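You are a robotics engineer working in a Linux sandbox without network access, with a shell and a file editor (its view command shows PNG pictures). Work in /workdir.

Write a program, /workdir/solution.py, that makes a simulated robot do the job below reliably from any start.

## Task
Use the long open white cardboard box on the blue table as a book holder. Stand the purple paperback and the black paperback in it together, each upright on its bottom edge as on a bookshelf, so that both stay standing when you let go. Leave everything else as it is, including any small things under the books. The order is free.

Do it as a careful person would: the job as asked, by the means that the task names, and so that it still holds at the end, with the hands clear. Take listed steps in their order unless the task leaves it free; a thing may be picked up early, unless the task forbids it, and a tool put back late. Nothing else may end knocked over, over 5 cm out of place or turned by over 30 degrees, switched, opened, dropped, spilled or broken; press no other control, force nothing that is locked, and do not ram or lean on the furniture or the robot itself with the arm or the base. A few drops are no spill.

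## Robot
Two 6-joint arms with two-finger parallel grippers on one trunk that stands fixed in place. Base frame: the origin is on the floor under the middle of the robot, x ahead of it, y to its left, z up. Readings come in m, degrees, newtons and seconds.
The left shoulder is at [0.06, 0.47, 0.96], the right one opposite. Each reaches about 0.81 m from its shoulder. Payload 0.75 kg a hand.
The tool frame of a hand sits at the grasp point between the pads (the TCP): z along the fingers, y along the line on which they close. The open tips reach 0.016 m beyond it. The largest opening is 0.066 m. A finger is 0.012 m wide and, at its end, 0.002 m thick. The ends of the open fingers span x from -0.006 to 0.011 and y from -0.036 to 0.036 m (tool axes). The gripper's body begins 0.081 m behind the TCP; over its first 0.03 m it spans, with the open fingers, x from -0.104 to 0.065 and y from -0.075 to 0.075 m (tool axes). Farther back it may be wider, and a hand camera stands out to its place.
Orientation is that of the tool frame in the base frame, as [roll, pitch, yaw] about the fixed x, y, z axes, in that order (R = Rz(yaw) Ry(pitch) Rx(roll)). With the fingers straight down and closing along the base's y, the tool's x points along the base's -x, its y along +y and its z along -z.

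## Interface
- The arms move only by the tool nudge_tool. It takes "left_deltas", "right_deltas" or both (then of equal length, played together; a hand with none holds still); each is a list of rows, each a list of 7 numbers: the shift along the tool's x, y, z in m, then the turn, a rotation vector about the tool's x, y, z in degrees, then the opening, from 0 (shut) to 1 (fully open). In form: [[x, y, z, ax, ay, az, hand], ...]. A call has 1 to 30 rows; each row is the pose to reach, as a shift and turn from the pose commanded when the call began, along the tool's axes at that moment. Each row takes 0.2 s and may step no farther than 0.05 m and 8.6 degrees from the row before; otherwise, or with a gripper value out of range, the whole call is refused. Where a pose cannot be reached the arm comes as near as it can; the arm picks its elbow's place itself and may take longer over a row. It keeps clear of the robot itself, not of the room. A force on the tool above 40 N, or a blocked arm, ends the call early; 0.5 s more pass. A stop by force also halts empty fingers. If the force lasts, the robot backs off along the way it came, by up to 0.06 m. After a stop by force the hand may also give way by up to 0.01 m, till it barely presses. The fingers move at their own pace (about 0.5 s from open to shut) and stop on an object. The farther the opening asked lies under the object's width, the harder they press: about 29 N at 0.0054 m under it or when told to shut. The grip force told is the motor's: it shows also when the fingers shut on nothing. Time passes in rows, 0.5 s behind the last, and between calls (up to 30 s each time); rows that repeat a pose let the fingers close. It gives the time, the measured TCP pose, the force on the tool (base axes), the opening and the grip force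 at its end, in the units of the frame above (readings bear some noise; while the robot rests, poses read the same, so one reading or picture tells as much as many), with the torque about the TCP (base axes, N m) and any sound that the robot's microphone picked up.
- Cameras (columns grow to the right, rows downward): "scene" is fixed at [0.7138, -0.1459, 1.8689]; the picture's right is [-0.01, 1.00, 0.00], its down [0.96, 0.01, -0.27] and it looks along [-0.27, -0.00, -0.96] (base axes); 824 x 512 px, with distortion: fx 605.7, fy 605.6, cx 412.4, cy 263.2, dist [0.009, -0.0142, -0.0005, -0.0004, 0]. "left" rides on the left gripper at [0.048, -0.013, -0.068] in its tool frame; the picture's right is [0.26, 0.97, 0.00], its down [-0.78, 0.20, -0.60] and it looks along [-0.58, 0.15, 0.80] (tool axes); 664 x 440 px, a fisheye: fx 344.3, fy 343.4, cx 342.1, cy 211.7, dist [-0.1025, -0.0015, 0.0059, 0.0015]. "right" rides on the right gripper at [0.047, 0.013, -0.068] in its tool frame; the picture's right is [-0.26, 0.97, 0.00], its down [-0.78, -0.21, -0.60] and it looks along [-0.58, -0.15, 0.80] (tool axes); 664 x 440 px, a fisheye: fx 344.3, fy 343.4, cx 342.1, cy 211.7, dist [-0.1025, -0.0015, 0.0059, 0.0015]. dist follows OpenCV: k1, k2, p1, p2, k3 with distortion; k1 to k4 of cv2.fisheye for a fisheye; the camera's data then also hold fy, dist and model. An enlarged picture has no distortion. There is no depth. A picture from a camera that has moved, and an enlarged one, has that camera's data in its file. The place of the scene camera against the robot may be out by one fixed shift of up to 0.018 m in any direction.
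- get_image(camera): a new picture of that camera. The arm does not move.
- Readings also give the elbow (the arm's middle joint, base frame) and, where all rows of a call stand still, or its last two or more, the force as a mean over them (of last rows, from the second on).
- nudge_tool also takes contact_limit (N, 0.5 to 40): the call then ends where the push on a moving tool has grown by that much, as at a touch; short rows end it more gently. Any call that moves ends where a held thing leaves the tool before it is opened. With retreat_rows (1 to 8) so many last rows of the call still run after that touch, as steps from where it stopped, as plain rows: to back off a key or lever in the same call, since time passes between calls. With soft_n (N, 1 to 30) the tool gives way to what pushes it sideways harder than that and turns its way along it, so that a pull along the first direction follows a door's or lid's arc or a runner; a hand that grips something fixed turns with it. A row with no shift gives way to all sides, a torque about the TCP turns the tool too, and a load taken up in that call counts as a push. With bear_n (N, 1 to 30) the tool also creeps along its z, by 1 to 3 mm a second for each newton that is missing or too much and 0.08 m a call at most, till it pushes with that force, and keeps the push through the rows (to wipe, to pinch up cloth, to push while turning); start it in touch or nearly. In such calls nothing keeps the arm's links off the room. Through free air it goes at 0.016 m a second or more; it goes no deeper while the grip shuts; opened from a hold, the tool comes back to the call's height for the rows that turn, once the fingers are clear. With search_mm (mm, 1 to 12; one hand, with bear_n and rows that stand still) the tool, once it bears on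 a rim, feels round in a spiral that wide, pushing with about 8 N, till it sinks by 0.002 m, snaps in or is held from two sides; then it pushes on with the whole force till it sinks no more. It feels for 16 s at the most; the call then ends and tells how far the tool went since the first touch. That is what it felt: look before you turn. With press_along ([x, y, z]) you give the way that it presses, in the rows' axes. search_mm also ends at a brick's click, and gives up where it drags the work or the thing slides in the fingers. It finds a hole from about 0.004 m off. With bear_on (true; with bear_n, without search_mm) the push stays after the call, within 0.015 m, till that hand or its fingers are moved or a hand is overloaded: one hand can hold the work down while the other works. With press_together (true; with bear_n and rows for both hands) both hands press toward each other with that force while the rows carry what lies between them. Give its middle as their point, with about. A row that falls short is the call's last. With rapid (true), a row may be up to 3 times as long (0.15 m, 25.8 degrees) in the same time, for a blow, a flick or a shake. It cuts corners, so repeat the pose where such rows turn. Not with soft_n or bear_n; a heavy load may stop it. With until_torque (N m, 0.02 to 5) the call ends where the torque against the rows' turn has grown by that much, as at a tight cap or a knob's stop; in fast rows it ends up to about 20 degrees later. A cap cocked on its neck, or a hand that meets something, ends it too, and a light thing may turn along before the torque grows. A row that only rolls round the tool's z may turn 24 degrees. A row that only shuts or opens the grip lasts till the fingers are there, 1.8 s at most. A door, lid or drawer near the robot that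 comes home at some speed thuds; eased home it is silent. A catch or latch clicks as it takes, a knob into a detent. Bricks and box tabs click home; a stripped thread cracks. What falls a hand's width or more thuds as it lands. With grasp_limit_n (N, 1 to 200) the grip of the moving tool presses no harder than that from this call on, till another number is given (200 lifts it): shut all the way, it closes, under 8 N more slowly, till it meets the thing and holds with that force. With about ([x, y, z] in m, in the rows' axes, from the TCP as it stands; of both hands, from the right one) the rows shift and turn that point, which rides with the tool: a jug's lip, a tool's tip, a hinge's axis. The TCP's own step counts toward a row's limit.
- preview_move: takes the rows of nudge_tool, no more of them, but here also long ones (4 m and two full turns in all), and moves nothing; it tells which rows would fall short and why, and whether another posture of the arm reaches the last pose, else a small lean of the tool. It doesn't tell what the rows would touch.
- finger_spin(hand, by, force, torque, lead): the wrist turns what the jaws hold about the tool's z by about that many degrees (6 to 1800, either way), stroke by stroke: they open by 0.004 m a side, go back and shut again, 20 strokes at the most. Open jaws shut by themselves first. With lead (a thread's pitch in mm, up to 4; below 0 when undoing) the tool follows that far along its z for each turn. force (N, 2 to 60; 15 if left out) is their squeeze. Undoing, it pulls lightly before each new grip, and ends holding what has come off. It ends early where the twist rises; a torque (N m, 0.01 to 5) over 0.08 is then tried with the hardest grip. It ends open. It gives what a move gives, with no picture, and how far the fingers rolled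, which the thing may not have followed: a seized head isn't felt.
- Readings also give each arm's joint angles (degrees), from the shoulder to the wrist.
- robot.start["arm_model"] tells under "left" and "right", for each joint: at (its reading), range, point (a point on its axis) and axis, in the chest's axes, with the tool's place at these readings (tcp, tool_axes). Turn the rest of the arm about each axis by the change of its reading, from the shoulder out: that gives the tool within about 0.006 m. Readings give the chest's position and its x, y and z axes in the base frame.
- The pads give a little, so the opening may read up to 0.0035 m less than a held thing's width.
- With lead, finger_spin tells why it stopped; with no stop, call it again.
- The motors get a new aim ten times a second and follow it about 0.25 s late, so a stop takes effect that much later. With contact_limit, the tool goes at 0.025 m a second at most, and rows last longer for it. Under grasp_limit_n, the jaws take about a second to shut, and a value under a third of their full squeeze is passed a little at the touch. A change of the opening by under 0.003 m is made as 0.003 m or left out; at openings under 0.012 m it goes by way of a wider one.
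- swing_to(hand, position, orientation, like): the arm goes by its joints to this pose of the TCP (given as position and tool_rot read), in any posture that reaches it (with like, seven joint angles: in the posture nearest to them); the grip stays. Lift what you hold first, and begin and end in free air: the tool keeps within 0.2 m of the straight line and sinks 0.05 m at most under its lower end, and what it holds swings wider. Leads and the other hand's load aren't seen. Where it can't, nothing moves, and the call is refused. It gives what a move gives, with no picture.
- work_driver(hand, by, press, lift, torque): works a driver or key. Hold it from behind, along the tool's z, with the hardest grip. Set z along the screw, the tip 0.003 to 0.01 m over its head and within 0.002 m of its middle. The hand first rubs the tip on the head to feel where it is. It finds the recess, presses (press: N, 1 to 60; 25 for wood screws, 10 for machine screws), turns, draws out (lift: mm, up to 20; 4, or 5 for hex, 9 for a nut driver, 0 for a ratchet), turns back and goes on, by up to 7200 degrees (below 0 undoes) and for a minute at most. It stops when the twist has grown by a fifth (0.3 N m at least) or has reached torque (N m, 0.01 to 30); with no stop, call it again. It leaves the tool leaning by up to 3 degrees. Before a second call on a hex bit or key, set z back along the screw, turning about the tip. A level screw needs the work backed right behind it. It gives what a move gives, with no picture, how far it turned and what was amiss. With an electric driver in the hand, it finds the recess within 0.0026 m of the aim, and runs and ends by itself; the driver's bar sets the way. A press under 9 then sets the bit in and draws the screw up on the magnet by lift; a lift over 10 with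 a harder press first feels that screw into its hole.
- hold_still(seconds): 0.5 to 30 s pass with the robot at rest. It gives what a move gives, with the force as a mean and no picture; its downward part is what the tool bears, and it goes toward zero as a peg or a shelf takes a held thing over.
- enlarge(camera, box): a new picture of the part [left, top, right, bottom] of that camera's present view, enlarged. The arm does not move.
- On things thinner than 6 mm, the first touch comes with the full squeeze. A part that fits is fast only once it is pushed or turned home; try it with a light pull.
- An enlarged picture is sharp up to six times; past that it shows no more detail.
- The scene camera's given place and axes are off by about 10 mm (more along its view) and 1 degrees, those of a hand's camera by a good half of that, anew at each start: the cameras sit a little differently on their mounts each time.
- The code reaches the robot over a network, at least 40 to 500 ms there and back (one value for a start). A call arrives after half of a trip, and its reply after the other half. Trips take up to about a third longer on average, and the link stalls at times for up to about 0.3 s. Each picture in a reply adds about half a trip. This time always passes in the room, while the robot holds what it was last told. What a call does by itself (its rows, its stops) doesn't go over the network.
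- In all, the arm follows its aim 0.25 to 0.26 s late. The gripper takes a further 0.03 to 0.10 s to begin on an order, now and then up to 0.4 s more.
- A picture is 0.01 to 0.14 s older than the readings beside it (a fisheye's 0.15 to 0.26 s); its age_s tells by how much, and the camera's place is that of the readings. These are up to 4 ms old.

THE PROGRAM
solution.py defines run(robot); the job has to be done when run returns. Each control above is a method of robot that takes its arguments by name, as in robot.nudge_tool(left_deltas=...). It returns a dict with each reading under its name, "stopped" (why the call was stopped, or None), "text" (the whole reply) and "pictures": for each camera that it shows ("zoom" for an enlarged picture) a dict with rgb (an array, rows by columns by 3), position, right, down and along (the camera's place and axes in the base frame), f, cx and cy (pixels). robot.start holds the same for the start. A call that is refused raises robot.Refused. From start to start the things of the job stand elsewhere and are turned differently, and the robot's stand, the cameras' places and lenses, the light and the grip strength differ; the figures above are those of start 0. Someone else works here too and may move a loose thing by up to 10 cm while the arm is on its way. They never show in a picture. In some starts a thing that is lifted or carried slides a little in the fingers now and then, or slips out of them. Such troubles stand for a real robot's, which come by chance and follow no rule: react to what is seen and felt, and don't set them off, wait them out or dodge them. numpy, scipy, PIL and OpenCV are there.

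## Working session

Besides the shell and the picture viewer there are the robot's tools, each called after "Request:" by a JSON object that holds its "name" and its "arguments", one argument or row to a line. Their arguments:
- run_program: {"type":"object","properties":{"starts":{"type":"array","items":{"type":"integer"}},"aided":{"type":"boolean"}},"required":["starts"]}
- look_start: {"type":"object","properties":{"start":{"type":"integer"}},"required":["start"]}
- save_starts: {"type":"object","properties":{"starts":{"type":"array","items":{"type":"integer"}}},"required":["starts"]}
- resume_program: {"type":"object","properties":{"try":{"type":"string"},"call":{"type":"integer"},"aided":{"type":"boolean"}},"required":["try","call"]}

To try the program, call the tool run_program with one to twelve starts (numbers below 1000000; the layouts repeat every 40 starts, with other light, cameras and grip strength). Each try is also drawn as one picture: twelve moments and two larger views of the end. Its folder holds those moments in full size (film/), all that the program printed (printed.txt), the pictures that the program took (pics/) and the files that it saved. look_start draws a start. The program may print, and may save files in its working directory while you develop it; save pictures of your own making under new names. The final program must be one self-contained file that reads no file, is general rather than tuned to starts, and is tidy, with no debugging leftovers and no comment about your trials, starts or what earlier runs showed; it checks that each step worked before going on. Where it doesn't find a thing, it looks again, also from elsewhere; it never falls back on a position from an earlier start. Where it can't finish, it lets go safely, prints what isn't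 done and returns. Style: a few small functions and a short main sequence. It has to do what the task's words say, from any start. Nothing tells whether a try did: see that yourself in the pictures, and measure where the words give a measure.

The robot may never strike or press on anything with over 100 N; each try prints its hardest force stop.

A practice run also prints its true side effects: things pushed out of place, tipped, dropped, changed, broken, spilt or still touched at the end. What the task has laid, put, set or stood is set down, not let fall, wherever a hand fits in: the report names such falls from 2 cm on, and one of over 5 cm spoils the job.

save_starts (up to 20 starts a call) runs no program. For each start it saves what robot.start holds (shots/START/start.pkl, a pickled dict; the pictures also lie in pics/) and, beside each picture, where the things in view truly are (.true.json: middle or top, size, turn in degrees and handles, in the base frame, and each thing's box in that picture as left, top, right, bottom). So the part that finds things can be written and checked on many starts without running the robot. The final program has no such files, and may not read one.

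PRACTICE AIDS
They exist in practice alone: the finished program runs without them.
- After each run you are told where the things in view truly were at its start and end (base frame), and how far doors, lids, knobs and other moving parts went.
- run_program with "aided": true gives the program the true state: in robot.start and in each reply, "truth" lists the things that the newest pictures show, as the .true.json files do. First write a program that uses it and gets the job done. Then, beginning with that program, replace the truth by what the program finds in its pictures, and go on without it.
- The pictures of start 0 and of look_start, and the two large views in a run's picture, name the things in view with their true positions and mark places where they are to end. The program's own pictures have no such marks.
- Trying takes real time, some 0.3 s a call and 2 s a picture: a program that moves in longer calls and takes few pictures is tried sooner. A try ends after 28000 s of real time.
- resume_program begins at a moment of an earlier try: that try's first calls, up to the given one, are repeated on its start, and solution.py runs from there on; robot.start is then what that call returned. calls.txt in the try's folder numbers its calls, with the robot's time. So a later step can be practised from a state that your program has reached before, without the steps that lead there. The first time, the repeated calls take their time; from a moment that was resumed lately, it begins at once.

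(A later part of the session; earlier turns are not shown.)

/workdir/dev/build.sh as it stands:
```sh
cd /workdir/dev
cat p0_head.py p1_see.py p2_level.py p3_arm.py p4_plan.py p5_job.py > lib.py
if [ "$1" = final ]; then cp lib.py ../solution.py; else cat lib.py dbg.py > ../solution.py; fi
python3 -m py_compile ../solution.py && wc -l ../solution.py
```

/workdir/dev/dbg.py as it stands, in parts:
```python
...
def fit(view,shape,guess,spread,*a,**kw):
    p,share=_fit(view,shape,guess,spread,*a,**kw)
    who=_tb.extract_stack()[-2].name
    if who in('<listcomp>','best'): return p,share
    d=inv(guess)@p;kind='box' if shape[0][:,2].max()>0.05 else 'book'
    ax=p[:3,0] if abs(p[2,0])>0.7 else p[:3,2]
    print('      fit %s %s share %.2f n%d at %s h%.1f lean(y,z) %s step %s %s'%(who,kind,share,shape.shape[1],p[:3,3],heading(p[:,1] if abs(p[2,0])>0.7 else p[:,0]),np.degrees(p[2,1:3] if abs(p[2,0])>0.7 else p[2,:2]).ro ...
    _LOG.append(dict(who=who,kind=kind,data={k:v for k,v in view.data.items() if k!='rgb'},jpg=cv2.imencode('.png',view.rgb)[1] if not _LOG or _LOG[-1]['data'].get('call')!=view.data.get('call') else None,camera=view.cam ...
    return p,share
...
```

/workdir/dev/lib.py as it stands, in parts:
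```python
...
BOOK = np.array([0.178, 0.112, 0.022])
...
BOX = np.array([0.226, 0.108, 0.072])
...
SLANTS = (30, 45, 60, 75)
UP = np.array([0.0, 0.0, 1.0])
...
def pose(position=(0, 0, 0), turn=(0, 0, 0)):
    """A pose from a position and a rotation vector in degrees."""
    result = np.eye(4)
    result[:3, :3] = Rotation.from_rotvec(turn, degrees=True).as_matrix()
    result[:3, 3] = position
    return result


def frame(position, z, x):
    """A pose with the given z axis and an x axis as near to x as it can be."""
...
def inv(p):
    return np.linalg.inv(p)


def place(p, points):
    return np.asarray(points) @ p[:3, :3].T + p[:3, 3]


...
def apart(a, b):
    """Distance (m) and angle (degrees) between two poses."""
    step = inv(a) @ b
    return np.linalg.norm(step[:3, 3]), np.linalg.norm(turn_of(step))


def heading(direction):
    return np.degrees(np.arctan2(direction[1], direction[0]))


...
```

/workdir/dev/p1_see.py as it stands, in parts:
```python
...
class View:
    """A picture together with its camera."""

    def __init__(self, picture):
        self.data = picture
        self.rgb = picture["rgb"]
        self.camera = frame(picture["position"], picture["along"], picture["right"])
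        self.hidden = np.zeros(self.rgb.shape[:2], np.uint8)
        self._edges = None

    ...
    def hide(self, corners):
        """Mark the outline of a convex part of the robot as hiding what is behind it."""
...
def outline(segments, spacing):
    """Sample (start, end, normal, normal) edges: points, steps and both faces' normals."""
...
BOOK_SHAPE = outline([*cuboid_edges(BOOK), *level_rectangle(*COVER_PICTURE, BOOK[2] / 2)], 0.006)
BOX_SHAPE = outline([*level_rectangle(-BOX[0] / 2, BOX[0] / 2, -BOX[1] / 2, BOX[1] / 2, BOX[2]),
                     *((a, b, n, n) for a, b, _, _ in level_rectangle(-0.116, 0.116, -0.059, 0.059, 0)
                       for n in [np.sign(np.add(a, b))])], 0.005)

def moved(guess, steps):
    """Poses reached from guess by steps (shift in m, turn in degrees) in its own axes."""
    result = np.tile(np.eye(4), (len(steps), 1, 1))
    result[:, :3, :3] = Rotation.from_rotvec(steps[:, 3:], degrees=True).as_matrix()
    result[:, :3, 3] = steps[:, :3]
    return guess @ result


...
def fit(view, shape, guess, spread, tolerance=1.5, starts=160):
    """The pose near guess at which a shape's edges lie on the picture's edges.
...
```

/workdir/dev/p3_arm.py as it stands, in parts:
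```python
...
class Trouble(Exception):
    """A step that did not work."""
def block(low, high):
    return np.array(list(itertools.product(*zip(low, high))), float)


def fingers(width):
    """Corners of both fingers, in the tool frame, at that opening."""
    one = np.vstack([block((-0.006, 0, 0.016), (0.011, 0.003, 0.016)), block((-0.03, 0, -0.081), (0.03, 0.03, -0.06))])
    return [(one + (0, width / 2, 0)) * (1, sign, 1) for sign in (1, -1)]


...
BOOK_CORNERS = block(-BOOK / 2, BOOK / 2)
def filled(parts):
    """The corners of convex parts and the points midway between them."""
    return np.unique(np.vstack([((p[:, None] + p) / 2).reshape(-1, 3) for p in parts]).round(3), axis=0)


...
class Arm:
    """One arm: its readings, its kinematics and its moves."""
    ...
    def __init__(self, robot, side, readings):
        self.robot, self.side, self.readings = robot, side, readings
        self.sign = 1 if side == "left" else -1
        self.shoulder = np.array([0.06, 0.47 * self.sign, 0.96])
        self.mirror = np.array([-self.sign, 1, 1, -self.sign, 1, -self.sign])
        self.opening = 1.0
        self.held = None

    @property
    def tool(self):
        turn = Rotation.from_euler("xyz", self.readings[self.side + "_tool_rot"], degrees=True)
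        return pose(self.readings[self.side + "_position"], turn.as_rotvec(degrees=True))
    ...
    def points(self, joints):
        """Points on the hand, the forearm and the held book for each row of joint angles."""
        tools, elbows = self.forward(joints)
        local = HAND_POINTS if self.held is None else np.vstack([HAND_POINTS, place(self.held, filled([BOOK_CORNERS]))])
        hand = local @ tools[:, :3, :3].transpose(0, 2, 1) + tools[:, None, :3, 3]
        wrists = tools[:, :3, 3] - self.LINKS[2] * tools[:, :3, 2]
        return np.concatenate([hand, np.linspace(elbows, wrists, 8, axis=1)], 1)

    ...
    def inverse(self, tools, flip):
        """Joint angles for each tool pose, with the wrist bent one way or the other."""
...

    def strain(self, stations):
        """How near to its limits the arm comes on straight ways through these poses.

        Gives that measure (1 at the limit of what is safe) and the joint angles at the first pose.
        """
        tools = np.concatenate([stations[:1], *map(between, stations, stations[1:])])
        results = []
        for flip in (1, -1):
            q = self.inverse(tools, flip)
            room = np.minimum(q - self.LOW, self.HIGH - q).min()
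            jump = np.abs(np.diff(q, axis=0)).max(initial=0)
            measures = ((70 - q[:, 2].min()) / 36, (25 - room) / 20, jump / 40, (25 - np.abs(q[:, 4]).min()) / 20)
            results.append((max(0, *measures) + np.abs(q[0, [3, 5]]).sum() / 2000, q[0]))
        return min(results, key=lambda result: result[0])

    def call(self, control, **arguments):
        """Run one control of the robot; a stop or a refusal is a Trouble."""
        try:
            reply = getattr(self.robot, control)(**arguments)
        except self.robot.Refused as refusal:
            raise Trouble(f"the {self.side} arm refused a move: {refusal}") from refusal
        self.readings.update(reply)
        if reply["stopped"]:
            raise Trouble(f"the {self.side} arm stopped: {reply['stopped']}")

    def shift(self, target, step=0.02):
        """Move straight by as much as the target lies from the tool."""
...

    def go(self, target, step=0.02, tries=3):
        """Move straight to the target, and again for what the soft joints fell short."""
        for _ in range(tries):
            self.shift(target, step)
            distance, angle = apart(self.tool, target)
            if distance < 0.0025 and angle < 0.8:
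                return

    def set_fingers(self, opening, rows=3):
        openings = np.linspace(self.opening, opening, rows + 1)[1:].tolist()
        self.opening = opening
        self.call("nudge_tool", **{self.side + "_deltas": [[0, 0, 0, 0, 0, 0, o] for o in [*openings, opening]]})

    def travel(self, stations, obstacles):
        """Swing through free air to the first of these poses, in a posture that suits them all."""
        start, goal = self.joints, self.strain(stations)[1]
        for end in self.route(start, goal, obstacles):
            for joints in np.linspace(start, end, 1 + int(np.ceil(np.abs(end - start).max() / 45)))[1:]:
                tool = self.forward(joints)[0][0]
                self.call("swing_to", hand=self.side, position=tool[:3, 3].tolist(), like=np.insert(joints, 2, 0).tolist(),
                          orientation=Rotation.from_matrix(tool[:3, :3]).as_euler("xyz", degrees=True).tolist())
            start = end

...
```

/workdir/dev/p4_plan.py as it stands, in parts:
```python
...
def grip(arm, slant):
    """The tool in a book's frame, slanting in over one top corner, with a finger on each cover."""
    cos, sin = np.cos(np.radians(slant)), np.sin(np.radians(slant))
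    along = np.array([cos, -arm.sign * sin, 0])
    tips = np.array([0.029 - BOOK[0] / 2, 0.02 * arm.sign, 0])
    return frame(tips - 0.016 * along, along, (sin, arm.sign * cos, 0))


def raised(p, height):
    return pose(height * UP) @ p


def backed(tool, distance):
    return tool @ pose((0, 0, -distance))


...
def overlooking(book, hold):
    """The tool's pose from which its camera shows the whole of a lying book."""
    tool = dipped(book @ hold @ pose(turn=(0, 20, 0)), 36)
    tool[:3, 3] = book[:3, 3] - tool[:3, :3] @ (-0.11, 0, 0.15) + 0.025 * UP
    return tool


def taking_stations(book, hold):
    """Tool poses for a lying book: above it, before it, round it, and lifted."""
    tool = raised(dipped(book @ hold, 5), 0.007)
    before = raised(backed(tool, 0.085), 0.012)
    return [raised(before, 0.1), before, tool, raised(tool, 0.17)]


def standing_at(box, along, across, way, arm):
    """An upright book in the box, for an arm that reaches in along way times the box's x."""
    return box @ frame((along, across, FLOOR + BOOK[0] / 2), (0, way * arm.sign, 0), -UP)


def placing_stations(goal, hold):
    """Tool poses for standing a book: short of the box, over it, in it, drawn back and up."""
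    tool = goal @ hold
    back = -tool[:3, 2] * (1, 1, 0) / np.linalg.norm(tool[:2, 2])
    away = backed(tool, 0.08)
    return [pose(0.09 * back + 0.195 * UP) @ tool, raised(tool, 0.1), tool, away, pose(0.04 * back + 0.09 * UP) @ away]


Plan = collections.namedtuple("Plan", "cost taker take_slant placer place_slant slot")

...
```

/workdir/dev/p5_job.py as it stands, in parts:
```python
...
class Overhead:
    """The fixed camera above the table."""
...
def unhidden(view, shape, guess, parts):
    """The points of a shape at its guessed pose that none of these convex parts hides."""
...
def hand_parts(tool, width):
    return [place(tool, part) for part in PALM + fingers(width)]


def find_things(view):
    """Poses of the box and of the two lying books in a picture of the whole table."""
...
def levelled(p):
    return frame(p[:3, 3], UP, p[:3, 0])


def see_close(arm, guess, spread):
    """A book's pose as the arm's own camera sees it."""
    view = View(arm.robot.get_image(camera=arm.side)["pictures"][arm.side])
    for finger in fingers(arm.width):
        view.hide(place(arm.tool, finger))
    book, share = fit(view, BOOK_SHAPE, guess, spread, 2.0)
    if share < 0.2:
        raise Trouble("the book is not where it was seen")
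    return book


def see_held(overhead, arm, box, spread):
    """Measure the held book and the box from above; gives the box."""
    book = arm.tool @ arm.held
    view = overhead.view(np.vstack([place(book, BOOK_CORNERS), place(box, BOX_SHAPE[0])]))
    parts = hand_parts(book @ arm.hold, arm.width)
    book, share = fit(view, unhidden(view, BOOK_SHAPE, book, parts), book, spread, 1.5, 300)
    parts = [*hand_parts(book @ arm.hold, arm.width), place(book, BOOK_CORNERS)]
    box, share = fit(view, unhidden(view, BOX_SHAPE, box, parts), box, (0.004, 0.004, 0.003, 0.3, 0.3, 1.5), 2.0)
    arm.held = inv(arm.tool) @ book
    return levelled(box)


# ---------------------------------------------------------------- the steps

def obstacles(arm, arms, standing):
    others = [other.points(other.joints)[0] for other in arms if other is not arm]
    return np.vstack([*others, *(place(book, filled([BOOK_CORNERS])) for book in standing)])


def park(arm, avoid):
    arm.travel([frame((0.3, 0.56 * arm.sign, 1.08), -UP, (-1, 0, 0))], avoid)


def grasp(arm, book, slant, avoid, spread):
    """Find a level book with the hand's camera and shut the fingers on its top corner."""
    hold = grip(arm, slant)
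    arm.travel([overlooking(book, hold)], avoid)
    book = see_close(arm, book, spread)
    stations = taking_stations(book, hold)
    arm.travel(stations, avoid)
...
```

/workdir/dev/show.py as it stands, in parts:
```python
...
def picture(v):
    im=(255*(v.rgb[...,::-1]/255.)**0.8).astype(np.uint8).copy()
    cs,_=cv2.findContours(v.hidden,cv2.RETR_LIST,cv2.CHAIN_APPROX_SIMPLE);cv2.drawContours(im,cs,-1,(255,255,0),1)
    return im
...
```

View /workdir/view/a.png

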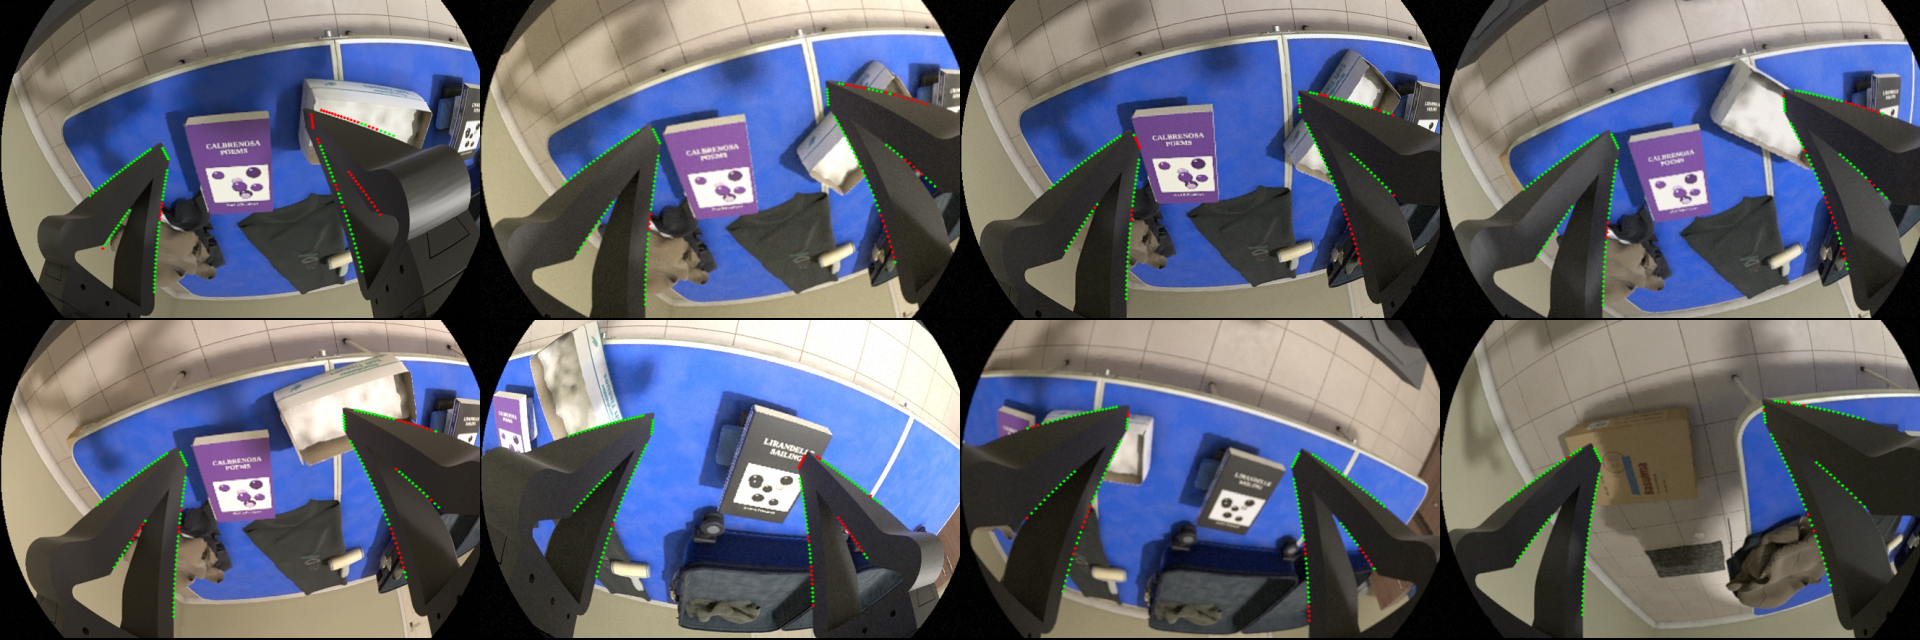

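```bash
cd /workdir/dev; python3 - <<'E'
s=open('p1_see.py').read()
s=s.replace('''

def moved(guess, steps):''','''FINGER_EDGES = np.array([[(-4.5, 34.8, 16), (7.5, 34.8, 16)], [(-3.6, 35, 14), (-25.3, 40.8, -47)],
                         [(7.9, 37.5, 14.5), (16, 55, -25.6)], [(4.7, 38.3, -20), (9.5, 41.3, -46.5)]]) / 1000
FINGERS_SHAPE = outline([(*edge * (1, sign, 1), (1, 0, 0), -UP) for edge in FINGER_EDGES for sign in (1, -1)], 0.002)


def moved(guess, steps):''')
s=s.replace('''    def __init__(self, picture):
        self.data = picture
        self.rgb = picture["rgb"]
        self.camera = frame(picture["position"], picture["along"], picture["right"])
''','''    def __init__(self, picture, correction=np.eye(4)):
        self.data = picture
        self.rgb = picture["rgb"]
        self.camera = frame(picture["position"], picture["along"], picture["right"]) @ correction
''')
open('p1_see.py','w').write(s)
s=open('p3_arm.py').read()
s=s.replace('''block((-0.006, 0, 0.016), (0.011, 0.003, 0.016)), block((-0.03, 0, -0.081), (0.03, 0.03, -0.06))])''','''block((-0.006, 0.001, 0.017), (0.01, 0.006, 0.017)), block((-0.033, 0.008, -0.08), (0.028, 0.04, -0.055))])''')
old=s[s.index('    def strain('):s.index('    def call(')]
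s=s.replace(old,'''    def postures(self, stations):
        """Both ways to pass straight through these poses: the strain and the first joint angles.

        The strain grows toward the joints' limits, full stretch and a straight wrist; 1 is as much as is safe.
        """
        tools = np.concatenate([stations[:1], *map(between, stations, stations[1:])])
        for flip in (1, -1):
            q = self.inverse(tools, flip)
            room = np.minimum(q - self.LOW, self.HIGH - q).min()
            jump = np.abs(np.diff(q, axis=0)).max(initial=0)
            yield max(0, (70 - q[:, 2].min()) / 36, (25 - room) / 20, jump / 40, (25 - np.abs(q[:, 4]).min()) / 20), q[0]

    def posture(self, stations, like=None):
        """The strain and first joint angles of the way that is easy and near to the given angles."""
        like = self.joints if like is None else like
        return min(self.postures(stations), key=lambda way: way[0] ** 4 + np.abs(way[1] - like).sum() / 1500)

''')
s=s.replace('''    def travel(self, stations, obstacles):
        """Swing through free air to the first of these poses, in a posture that suits them all."""
        start, goal = self.joints, self.strain(stations)[1]
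''','''    def travel(self, stations, obstacles, like=None):
        """Swing through free air to the first of these poses, in a posture that suits them all."""
        start, goal = self.joints, self.posture(stations, like)[1]
''')
s=s.replace("def go(self, target, step=0.02, tries=3):","def go(self, target, step=0.02, tries=6):")
s=s.replace('''        self.held = None

    @property
    def tool''','''        self.held = None
        self.mounting = np.eye(4)

    @property
    def tool''')
s=s.replace('''    def call(self, control''','''    def view(self):
        """A new picture of the hand's camera."""
        view = View(self.robot.get_image(camera=self.side)["pictures"][self.side], self.mounting)
        for finger in fingers(self.width):
            view.hide(place(self.tool, finger))
        return view

    def calibrate(self):
        """Find how the hand's camera sits on its mount from where it shows the open fingers."""
        view = View(self.robot.get_image(camera=self.side)["pictures"][self.side])
        tool, share = fit(view, FINGERS_SHAPE, self.tool, (0.005, 0.004, 0.006, 0.3, 0.3, 0.3), 2.5, 300)
        if share > 0.5:
            self.mounting = inv(view.camera) @ self.tool @ inv(tool) @ view.camera
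        self.camera = inv(self.tool) @ view.camera @ self.mounting

    def call(self, control''')
open('p3_arm.py','w').write(s)
s=open('p4_plan.py').read()
s=s.replace("0.029 - BOOK","0.026 - BOOK")
old=s[s.index('Plan = collections'):]
s=s.replace(old,'''def watching(arm, target, azimuth):
    """The tool's pose from which its camera looks at the target from that side, slightly downward."""
    along = pose(turn=(0, 0, azimuth))[:3, :3] @ (0.33, 0, -0.12)
    return frame(target - along, along, np.cross(UP, along)) @ inv(arm.camera)


Move = collections.namedtuple("Move", "strain joints arm slant slot")
Plan = collections.namedtuple("Plan", "cost take stand")


def best_plan(arms, book, box, slots):
    """The easiest way to bring a lying book to one of the slots (along, across, way)."""
    takes = [Move(*way, arm, slant, None) for arm in arms for slant in SLANTS
             for way in arm.postures(taking_stations(book, grip(arm, slant)))]
    stands = [Move(*way, arm, slant, slot) for arm in arms for slant in SLANTS for slot in slots
              for way in arm.postures(placing_stations(standing_at(box, *slot, arm), grip(arm, slant)))]
    plans = []
    for take, stand in itertools.product(takes, stands):
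        cost = take.strain ** 4 + stand.strain ** 4 + (abs(take.slant - 55) + abs(stand.slant - 55)) / 300
        if take.arm is stand.arm and take.slant == stand.slant:
            plans.append(Plan(cost + np.abs(take.joints - stand.joints).sum() / 1500, take, stand))
        elif take.arm is not stand.arm and take.slant >= 60 and stand.slant >= 45:
            plans.append(Plan(cost + 1 + np.abs(take.joints[3]) / 1500, take, stand))
    return min(plans, key=lambda plan: plan.cost)
''')
open('p4_plan.py','w').write(s)

s=open('p5_job.py').read()
old=s[s.index('def see_close('):]
s=s.replace(old,'''def see_close(arm, guess, spread):
    """A book's pose as the arm's own camera sees it."""
    book, share = fit(arm.view(), BOOK_SHAPE, guess, spread, 2.5, 300)
    if share < 0.2:
        raise Trouble("the book is not where it was seen")
    return book


def see_box(overhead, box, parts):
    view = overhead.view(place(box, block((-0.14, -0.08, 0), (0.14, 0.08, 0.25))))
    box, share = fit(view, unhidden(view, BOX_SHAPE, box, parts), box, (0.004, 0.004, 0.003, 0.3, 0.3, 1.5), 2.0)
    return levelled(box)


class Watcher:
    """The free hand's camera at rest beside the box, located by the box itself."""

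    def __init__(self, arm, box, standing):
        self.arm, self.box = arm, box
        self.parts = [place(book, BOOK_CORNERS) for book in standing]
        view = arm.view()
        seen, share = fit(view, unhidden(view, BOX_SHAPE, box, self.parts), box, (0.015, 0.015, 0.015, 2.5, 2.5, 2.5), 1.5, 500)
        self.camera = box @ inv(seen) @ view.camera

    def see(self, guess, spread, holder=None):
        view = self.arm.view()
        view.camera = self.camera
        parts = [place(self.box, block(BOX * (-0.5, -0.5, 0), BOX * (0.5, 0.5, 1)))] * 0
        if holder:
            parts += hand_parts(guess @ holder.hold, holder.width)
        shape = unhidden(view, BOOK_SHAPE, guess, parts)
        shape = shape[:, place(guess, shape[0])[:, 2] > self.box[2, 3] + BOX[2]]
        return fit(view, shape, guess, spread, 1.5, 400)[0]


# ---------------------------------------------------------------- the steps

def obstacles(arm, arms, standing):
    others = [other.points(other.joints)[0] for other in arms if other is not arm]
    return np.vstack([*others, *(place(book, filled([BOOK_CORNERS])) for book in standing)])


def park(arm, avoid):
    arm.travel([frame((0.3, 0.56 * arm.sign, 1.08), -UP, (-1, 0, 0))], avoid)


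def grasp(arm, book, slant, avoid, spread, like):
    """Find a level book with the hand's camera and shut the fingers on its top corner."""
    hold = grip(arm, slant)
    like = arm.posture(taking_stations(book, hold), like)[1]
    arm.travel([overlooking(book, hold)], avoid, like)
    book = see_close(arm, book, spread)
    stations = taking_stations(book, hold)
    arm.travel(stations, avoid, like)
    arm.go(stations[1])
    book = see_close(arm, book, (0.006, 0.006, 0.006, 2, 2, 2))
    arm.go(backed(taking_stations(book, hold)[2], 0.055))
    book = see_close(arm, book, (0.003, 0.003, 0.003, 1, 1, 1))
    arm.go(taking_stations(book, hold)[2], 0.01, 3)
    arm.set_fingers(0.0, 5)
    arm.hold, arm.held = hold, inv(hold)
    check_grip(arm)


def check_grip(arm):
    if abs(arm.width - BOOK[2]) > 0.005:
        raise Trouble(f"the {arm.side} hand does not hold the book")
    see_close(arm, arm.tool @ inv(arm.hold), (0.004, 0.004, 0.002, 2, 2, 3))


def let_go(arm):
    arm.set_fingers(0.8, 8)
    arm.held = None
    arm.go(backed(arm.tool, 0.08), 0.01, 1)
    arm.set_fingers(1.0, 1)


def hand_over(giver, stand, arms, standing, x):
    book, taker = pose((x, 0, 1.01)), stand.arm
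    giver.travel([book @ giver.hold, backed(book @ giver.hold, 0.08)], obstacles(giver, arms, standing))
    giver.go(book @ giver.hold)
    grasp(taker, book, stand.slant, obstacles(taker, arms, standing), (0.015, 0.015, 0.015, 4, 4, 4), stand.joints)
    let_go(giver)
    park(giver, obstacles(giver, arms, standing))


def viewpoint(watcher, holder, goal, stations, standing):
    """The pose from which the free hand best sees the book go into the box."""
    target = goal[:3, 3] + 0.07 * UP
    flip = np.sign(holder.posture(stations)[1][4])
    busy = cKDTree(holder.points(holder.inverse(np.array(stations), flip)).reshape(-1, 3))
    toward = heading(stations[0][:3, 2])

    def cost(azimuth):
        strain, joints = watcher.posture([watching(watcher, target, azimuth)], np.zeros(6))
        clearance = busy.query(watcher.points(joints)[0])[0].min()
        slant = abs((azimuth - toward + 180) % 360 - 180)
        behind = sum(np.cos(np.radians(azimuth - heading(goal[:3, 3] - book[:3, 3]))) > 0.3 for book in standing)
        return strain ** 4 + 30 * max(0, 0.12 - clearance) + min(abs(slant - 55) + 10, abs(slant - 135)) / 100 + 0.3 * behind

    azimuth = min(range(-180, 180, 10), key=cost)
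    print("viewpoint", azimuth, toward, cost(azimuth))
    return watching(watcher, target, azimuth)


def stand(overhead, move, arms, box, standing):
    arm, = [a for a in arms if a is move.arm]
    other, = [a for a in arms if a is not arm]
    stations = lambda: placing_stations(standing_at(box, *move.slot, arm), inv(arm.held))
    arm.travel(stations(), obstacles(arm, arms, standing))
    arm.go(stations()[0], tries=2)
    other.travel([viewpoint(other, arm, standing_at(box, *move.slot, arm), stations(), standing)], obstacles(other, arms, standing))
    box = see_box(overhead, box, [])
    watcher = Watcher(other, box, standing)
    goal = standing_at(box, *move.slot, arm)

    def measure(spread):
        book = watcher.see(arm.tool @ arm.held, spread, arm)
        arm.held = inv(arm.tool) @ book
        return book

    measure((0.015, 0.015, 0.015, 3.5, 3.5, 3.5))
    for index in (0, 1):
        for _ in range(3):
            arm.go(stations()[index])
            distance, angle = apart(measure((0.004, 0.004, 0.004, 1.5, 1.5, 1.5)), stations()[index] @ arm.held)
            if distance < 0.005 and angle < 1.5:
                break
    arm.go(raised(stations()[2], 0.03), 0.01, 2)
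    for _ in range(4):
        book = measure((0.003, 0.003, 0.003, 1, 1, 1))
        if book[2, 3] - goal[2, 3] < 0.003:
            break
        arm.shift(raised(stations()[2], -0.002), 0.005)
    up = stations()[4]
    let_go(arm)
    arm.go(up, tries=1)
    book = watcher.see(goal, (0.004, 0.004, 0.004, 1.5, 1.5, 1.5))
    return box, book


def run(robot):
    warnings.simplefilter("ignore")
    readings = dict(robot.start)
    arms = [Arm(robot, side, readings) for side in ("left", "right")]
    for arm in arms:
        park(arm, obstacles(arm, arms, []))
        arm.calibrate()
    overhead = Overhead(robot)
    box, books = find_things(overhead.whole)
    standing = []
    first = [(0, across, way) for across in (0.025, -0.025) for way in (1, -1)]
    second = lambda slot: [(-0.035 * way, -slot[1], way) for way in (1, -1)]
    options = []
    for a, b in itertools.permutations(books):
        for slot in first:
            plans = best_plan(arms, books[a], box, [slot]), best_plan(arms, books[b], box, second(slot))
            options.append((plans[0].cost + plans[1].cost, list(zip((a, b), plans))))
    for name, plan in min(options, key=lambda option: option[0])[1]:
        print(name, plan.take.arm.side, plan.take.slant, plan.stand.arm.side, plan.stand.slant, plan.stand.slot, round(plan.cost, 2))
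        arm = plan.take.arm
        grasp(arm, books[name], plan.take.slant, obstacles(arm, arms, standing), (0.015, 0.015, 0.012, 3, 3, 3), plan.take.joints)
        arm.go(raised(arm.tool, 0.17), tries=1)
        check_grip(arm)
        if plan.stand.arm is not arm:
            hand_over(arm, plan.stand, arms, standing, books[name][0, 3])
        box, book = stand(overhead, plan.stand, arms, box, standing)
        standing.append(book)
        for arm in arms:
            park(arm, obstacles(arm, arms, standing))
    overhead.view(place(box, BOX_SHAPE[0]))
''')
open('p5_job.py','w').write(s)
s=open('dbg.py').read()
s=s.replace("kind='box' if shape[0][:,2].max()>0.05 else 'book'","kind='fing' if shape is FINGERS_SHAPE else 'box' if shape[0][:,2].max()>0.05 else 'book'")
open('dbg.py','w').write(s)
E
sh build.sh
```

```text
858 ../solution.py
```

Request:
{"name": "run_program", "arguments": {
  "starts": [4,1],
  "aided": true
}}

```text
start 4: the program ran to its end; ended at 173 s after 116 calls; force stops 0; side effects: none; picture: runs/009_start4/film.png
truly, at the start (base frame, m): paperback middle [0.501, -0.188, 0.799], turned 88.0 degrees; tissue box middle [0.487, 0.042, 0.756], turned 78.0 degrees; paperback middle [0.5, 0.307, 0.799], turned 88.0 degrees; soap box middle [0.5, -0.2, 0.737], turned 180.0 degrees; soap box middle [0.5, 0.3, 0.771], turned 180.0 degrees; power bank middle [0.5, 0.3, 0.746], turned -180.0 degrees; wallet middle [0.5, 0.3, 0.729], turned 180.0 degrees
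truly, at the end (base frame, m): paperback middle [0.503, 0.003, 0.812], turned -13.0 degrees; tissue box middle [0.487, 0.042, 0.756], turned 78.0 degrees; paperback middle [0.466, 0.043, 0.812], turned -12.0 degrees; soap box middle [0.5, 0.3, 0.771], turned -180.0 degrees
truly, parts that move: lid inner wheel turns from 0 (shut) to 360 (open) degrees: 0 at the start, 0 to 0 on the way, 0 at the end; lid inner castor turns from 0 (shut) to 360 (open) degrees: 1.9 at the start, 1.9 to 1.9 on the way, 1.9 at the end; back right wheel turns from 0 (shut) to 360 (open) degrees: 0 at the start, 0 to 0 on the way, 0 at the end; back right castor turns from 0 (shut) to 360 (open) degrees: -2.2 at the start, -2.2 to -2.2 on the way, -2.2 at the end; back left wheel turns from 0 (shut) to 360 (open) degrees: -0 at the start, -0 to -0 on the way, -0 at the end; back left castor turns from 0 (shut) to 360 (open) degrees: 2.2 at the start, 2.2 to 2.2 on the way, 2.2 at the end
and<run p[ 0.499 -0.022  0.989] q[ 35  31  78  67  40 -85] F[-12  -7   1] w0.0215  
   #100 t146 r shift<go<stand<run p[ 0.499 -0.022  0.987] q[ 35  31  79  67  40 -85] F[6 3 3] w0.0215  
#101 left pap[0.503 0.006 0.914] y-13 t1 f0.825 tis[0.487 0.042 0.756] y78 t0 f0.720 pap[0.466 0.043 0.812] y-10 t0 f0.723
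      fit see book share 0.63 n223 at [0.502 0.006 0.918] h78.0 lean(y,z) [0.6 0. ] step [-1. -0.  1.] [0.  0.2 0.2]
   #102 t150 r shift<go<stand<run p[ 0.498 -0.024  0.921] q[ 35  36  83  78  37 -99] F[2 1 3] w0.0215  
   #103 t151 r shift<go<stand<run p[ 0.497 -0.024  0.916] q[  35   36   84   80   36 -101] F[2 1 4] w0.0215  
#104 left pap[0.501 0.003 0.843] y-13 t1 f0.753 tis[0.487 0.042 0.756] y78 t0 f0.720 pap[0.466 0.043 0.812] y-10 t0 f0.723
      fit see book share 0.50 n136 at [0.501 0.003 0.847] h77.8 lean(y,z) [0.1 0. ] step [-0.  0.  0.] [ 0.  -0.  -0.2]
   #105 t154 r shift<stand<run<run p[ 0.498 -0.024  0.885] q[  35   40   85   85   36 -108] F[-5 -5  5] w0.0215  
#106 left pap[0.502 0.003 0.812] y-13 t1 f0.723 tis[0.487 0.042 0.756] y78 t0 f0.720 pap[0.466 0.043 0.812] y-10 t0 f0.723
      fit see book share 0.47 n106 at [0.502 0.003 0.816] h77.6 lean(y,z) [0.1 0.2] step [-0.  0.  0.] [-0.  -0.1 -0. ]
   #107 t159 r set_fingers<let_go<stand<run p[ 0.498 -0.025  0.885] q[  35   40   84   85   36 -107] F[1 0 0] w0.0526  
   #108 t161 r shift<go<let_go<stand p[ 0.481 -0.09   0.904] q[  29   30   97   84   40 -110] F[15 10 -7] w0.0526  
   #109 t163 r set_fingers<let_go<stand<run p[ 0.481 -0.091  0.905] q[  29   30   98   84   40 -110] F[14 10 -7] w0.0655  
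   #110 t165 r shift<go<stand<run p[ 0.471 -0.132  1.014] q[ 24  15  99  70  47 -95] F[ 6  4 -6] w0.0655  
#111 left pap[0.503 0.003 0.812] y-13 t0 f0.723 tis[0.487 0.042 0.756] y78 t0 f0.720 pap[0.466 0.043 0.812] y-12 t0 f0.723
      fit see book share 0.53 n142 at [0.503 0.004 0.818] h77.6 lean(y,z) [ 0.1 -0.1] step [-2.  1.  2.] [0.2 0.1 0.1]
   #112 t167 l travel<park<run<run p[0.393 0.398 1.003] q[  5 -10 114  13  65 -41] F[ 1 -2 -9] w0.0659  
   #113 t169 l travel<park<run<run p[0.302 0.559 1.069] q[-20 -18 107   0  93 -21] F[ 2  0 -9] w0.0659  
   #114 t170 r travel<park<run<run p[ 0.443 -0.347  1.032] q[  2   0 102  35  70 -58] F[17  2  1] w0.0655  
   #115 t172 r travel<park<run<run p[ 0.304 -0.56   1.074] q[-20 -18 106   0  93 -21] F[14 -5  4] w0.0655  
#116 scene pap[0.503 0.003 0.812] y-13 t0 f0.723 tis[0.487 0.042 0.756] y78 t0 f0.720 pap[0.466 0.043 0.812] y-12 t0 f0.723

start 1: the program ran to its end; ended at 188 s after 150 calls; force stops 0; side effects: none; picture: runs/009_start1/film.png
truly, at the start (base frame, m): paperback middle [0.601, -0.238, 0.799], turned 88.0 degrees; tissue box middle [0.593, 0.099, 0.756], turned 0.0 degrees; paperback middle [0.6, 0.257, 0.799], turned 88.0 degrees; power bank middle [0.6, 0.25, 0.746], turned -180.0 degrees; wallet middle [0.6, 0.25, 0.729], turned 180.0 degrees
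truly, at the end (base frame, m): paperback middle [0.605, 0.09, 0.812], turned 93.0 degrees; tissue box middle [0.593, 0.099, 0.756], turned 0.0 degrees; paperback middle [0.558, 0.135, 0.812], turned 92.0 degrees
truly, parts that move: back left wheel turns from 0 (shut) to 360 (open) degrees: -0 at the start, -0 to -0 on the way, -0 at the end; back left castor turns from 0 (shut) to 360 (open) degrees: 2.2 at the start, 2.2 to 2.2 on the way, 2.2 at the end; back right wheel turns from 0 (shut) to 360 (open) degrees: 0 at the start, 0 to 0 on the way, 0 at the end; back right castor turns from 0 (shut) to 360 (open) degrees: -2.2 at the start, -2.2 to -2.2 on the way, -2.2 at the end
 -3] w0.0217  
#133 right pap[0.605 0.09  0.812] y93 t0 f0.723 tis[0.593 0.099 0.756] y0 t0 f0.720 pap[0.555 0.131 0.909] y92 t2 f0.818
      fit see book share 0.58 n235 at [0.57  0.115 0.908] h-179.9 lean(y,z) [-0.3 -0.7] step [ 2.  1. -0.] [-0.3  0.6 -0.4]
   #134 t167 l shift<go<stand<run p[0.519 0.12  0.929] q[ 52  30  94 -84  45 111] F[ 0 -2  3] w0.0217  
   #135 t168 l shift<go<stand<run p[0.517 0.121 0.924] q[ 52  31  94 -84  45 110] F[ 2 -2  3] w0.0217  
#136 right pap[0.605 0.09  0.812] y93 t0 f0.723 tis[0.593 0.099 0.756] y0 t0 f0.720 pap[0.557 0.133 0.841] y92 t1 f0.751
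      fit see book share 0.61 n149 at [0.57  0.115 0.841] h179.6 lean(y,z) [0.  0.1] step [-0.  2.  0.] [-0.  -0.1 -0. ]
   #137 t171 l shift<stand<run<run p[0.518 0.122 0.896] q[ 52  34  95 -88  45 116] F[ 2 -2  5] w0.0217  
#138 right pap[0.605 0.09  0.812] y93 t0 f0.723 tis[0.593 0.099 0.756] y0 t0 f0.720 pap[0.557 0.135 0.813] y92 t1 f0.723
      fit see book share 0.56 n117 at [0.57  0.115 0.813] h179.7 lean(y,z) [-0.2  0.3] step [ 0.  1. -0.] [ 0.  -0.1  0.1]
   #139 t174 l set_fingers<let_go<stand<run p[0.517 0.122 0.894] q[ 51  34  95 -89  45 117] F[0 1 4] w0.0525  
   #140 t176 l shift<go<let_go<stand p[0.447 0.121 0.914] q[ 59  26 105 -84  51 117] F[  8 -10  -7] w0.0525  
   #141 t178 l set_fingers<let_go<stand<run p[0.447 0.122 0.914] q[ 59  26 105 -84  51 117] F[  6 -10  -7] w0.0655  
   #142 t180 l shift<go<stand<run p[0.407 0.123 1.018] q[ 64  12 104 -72  58 102] F[ 1  1 -9] w0.0655  
#143 right pap[0.605 0.09  0.812] y93 t0 f0.723 tis[0.593 0.099 0.756] y0 t0 f0.720 pap[0.558 0.135 0.812] y92 t0 f0.723
      fit see book share 0.61 n142 at [0.571 0.116 0.812] h179.6 lean(y,z) [0.9 0.1] step [-2. -1.  1.] [ 0.1 -0.1  0.9]
   #144 t181 l travel<park<run<run p[0.46  0.297 1.019] q[ 43   6 104 -54  66  72] F[10 -9 -1] w0.0655  
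   #145 t183 l travel<park<run<run p[0.433 0.442 1.031] q[ 22  -2 105 -36  76  41] F[11 -4  0] w0.0655  
   #146 t184 l travel<park<run<run p[0.368 0.528 1.047] q[  1 -10 106 -18  84  10] F[12 -1  2] w0.0655  
   #147 t185 l travel<park<run<run p[0.304 0.561 1.074] q[-20 -18 106  -1  93 -20] F[11  3  3] w0.0655  
   #148 t187 r travel<park<run<run p[ 0.484 -0.396  1.026] q[  3   9  87  15  78 -50] F[18  2  2] w0.0661  
   #149 t188 r travel<park<run<run p[ 0.306 -0.56   1.074] q[-20 -18 106   0  93 -21] F[13 -4  5] w0.0661  
#150 scene pap[0.605 0.09  0.812] y93 t0 f0.723 tis[0.593 0.099 0.756] y0 t0 f0.720 pap[0.558 0.135 0.812] y92 t0 f0.723
```

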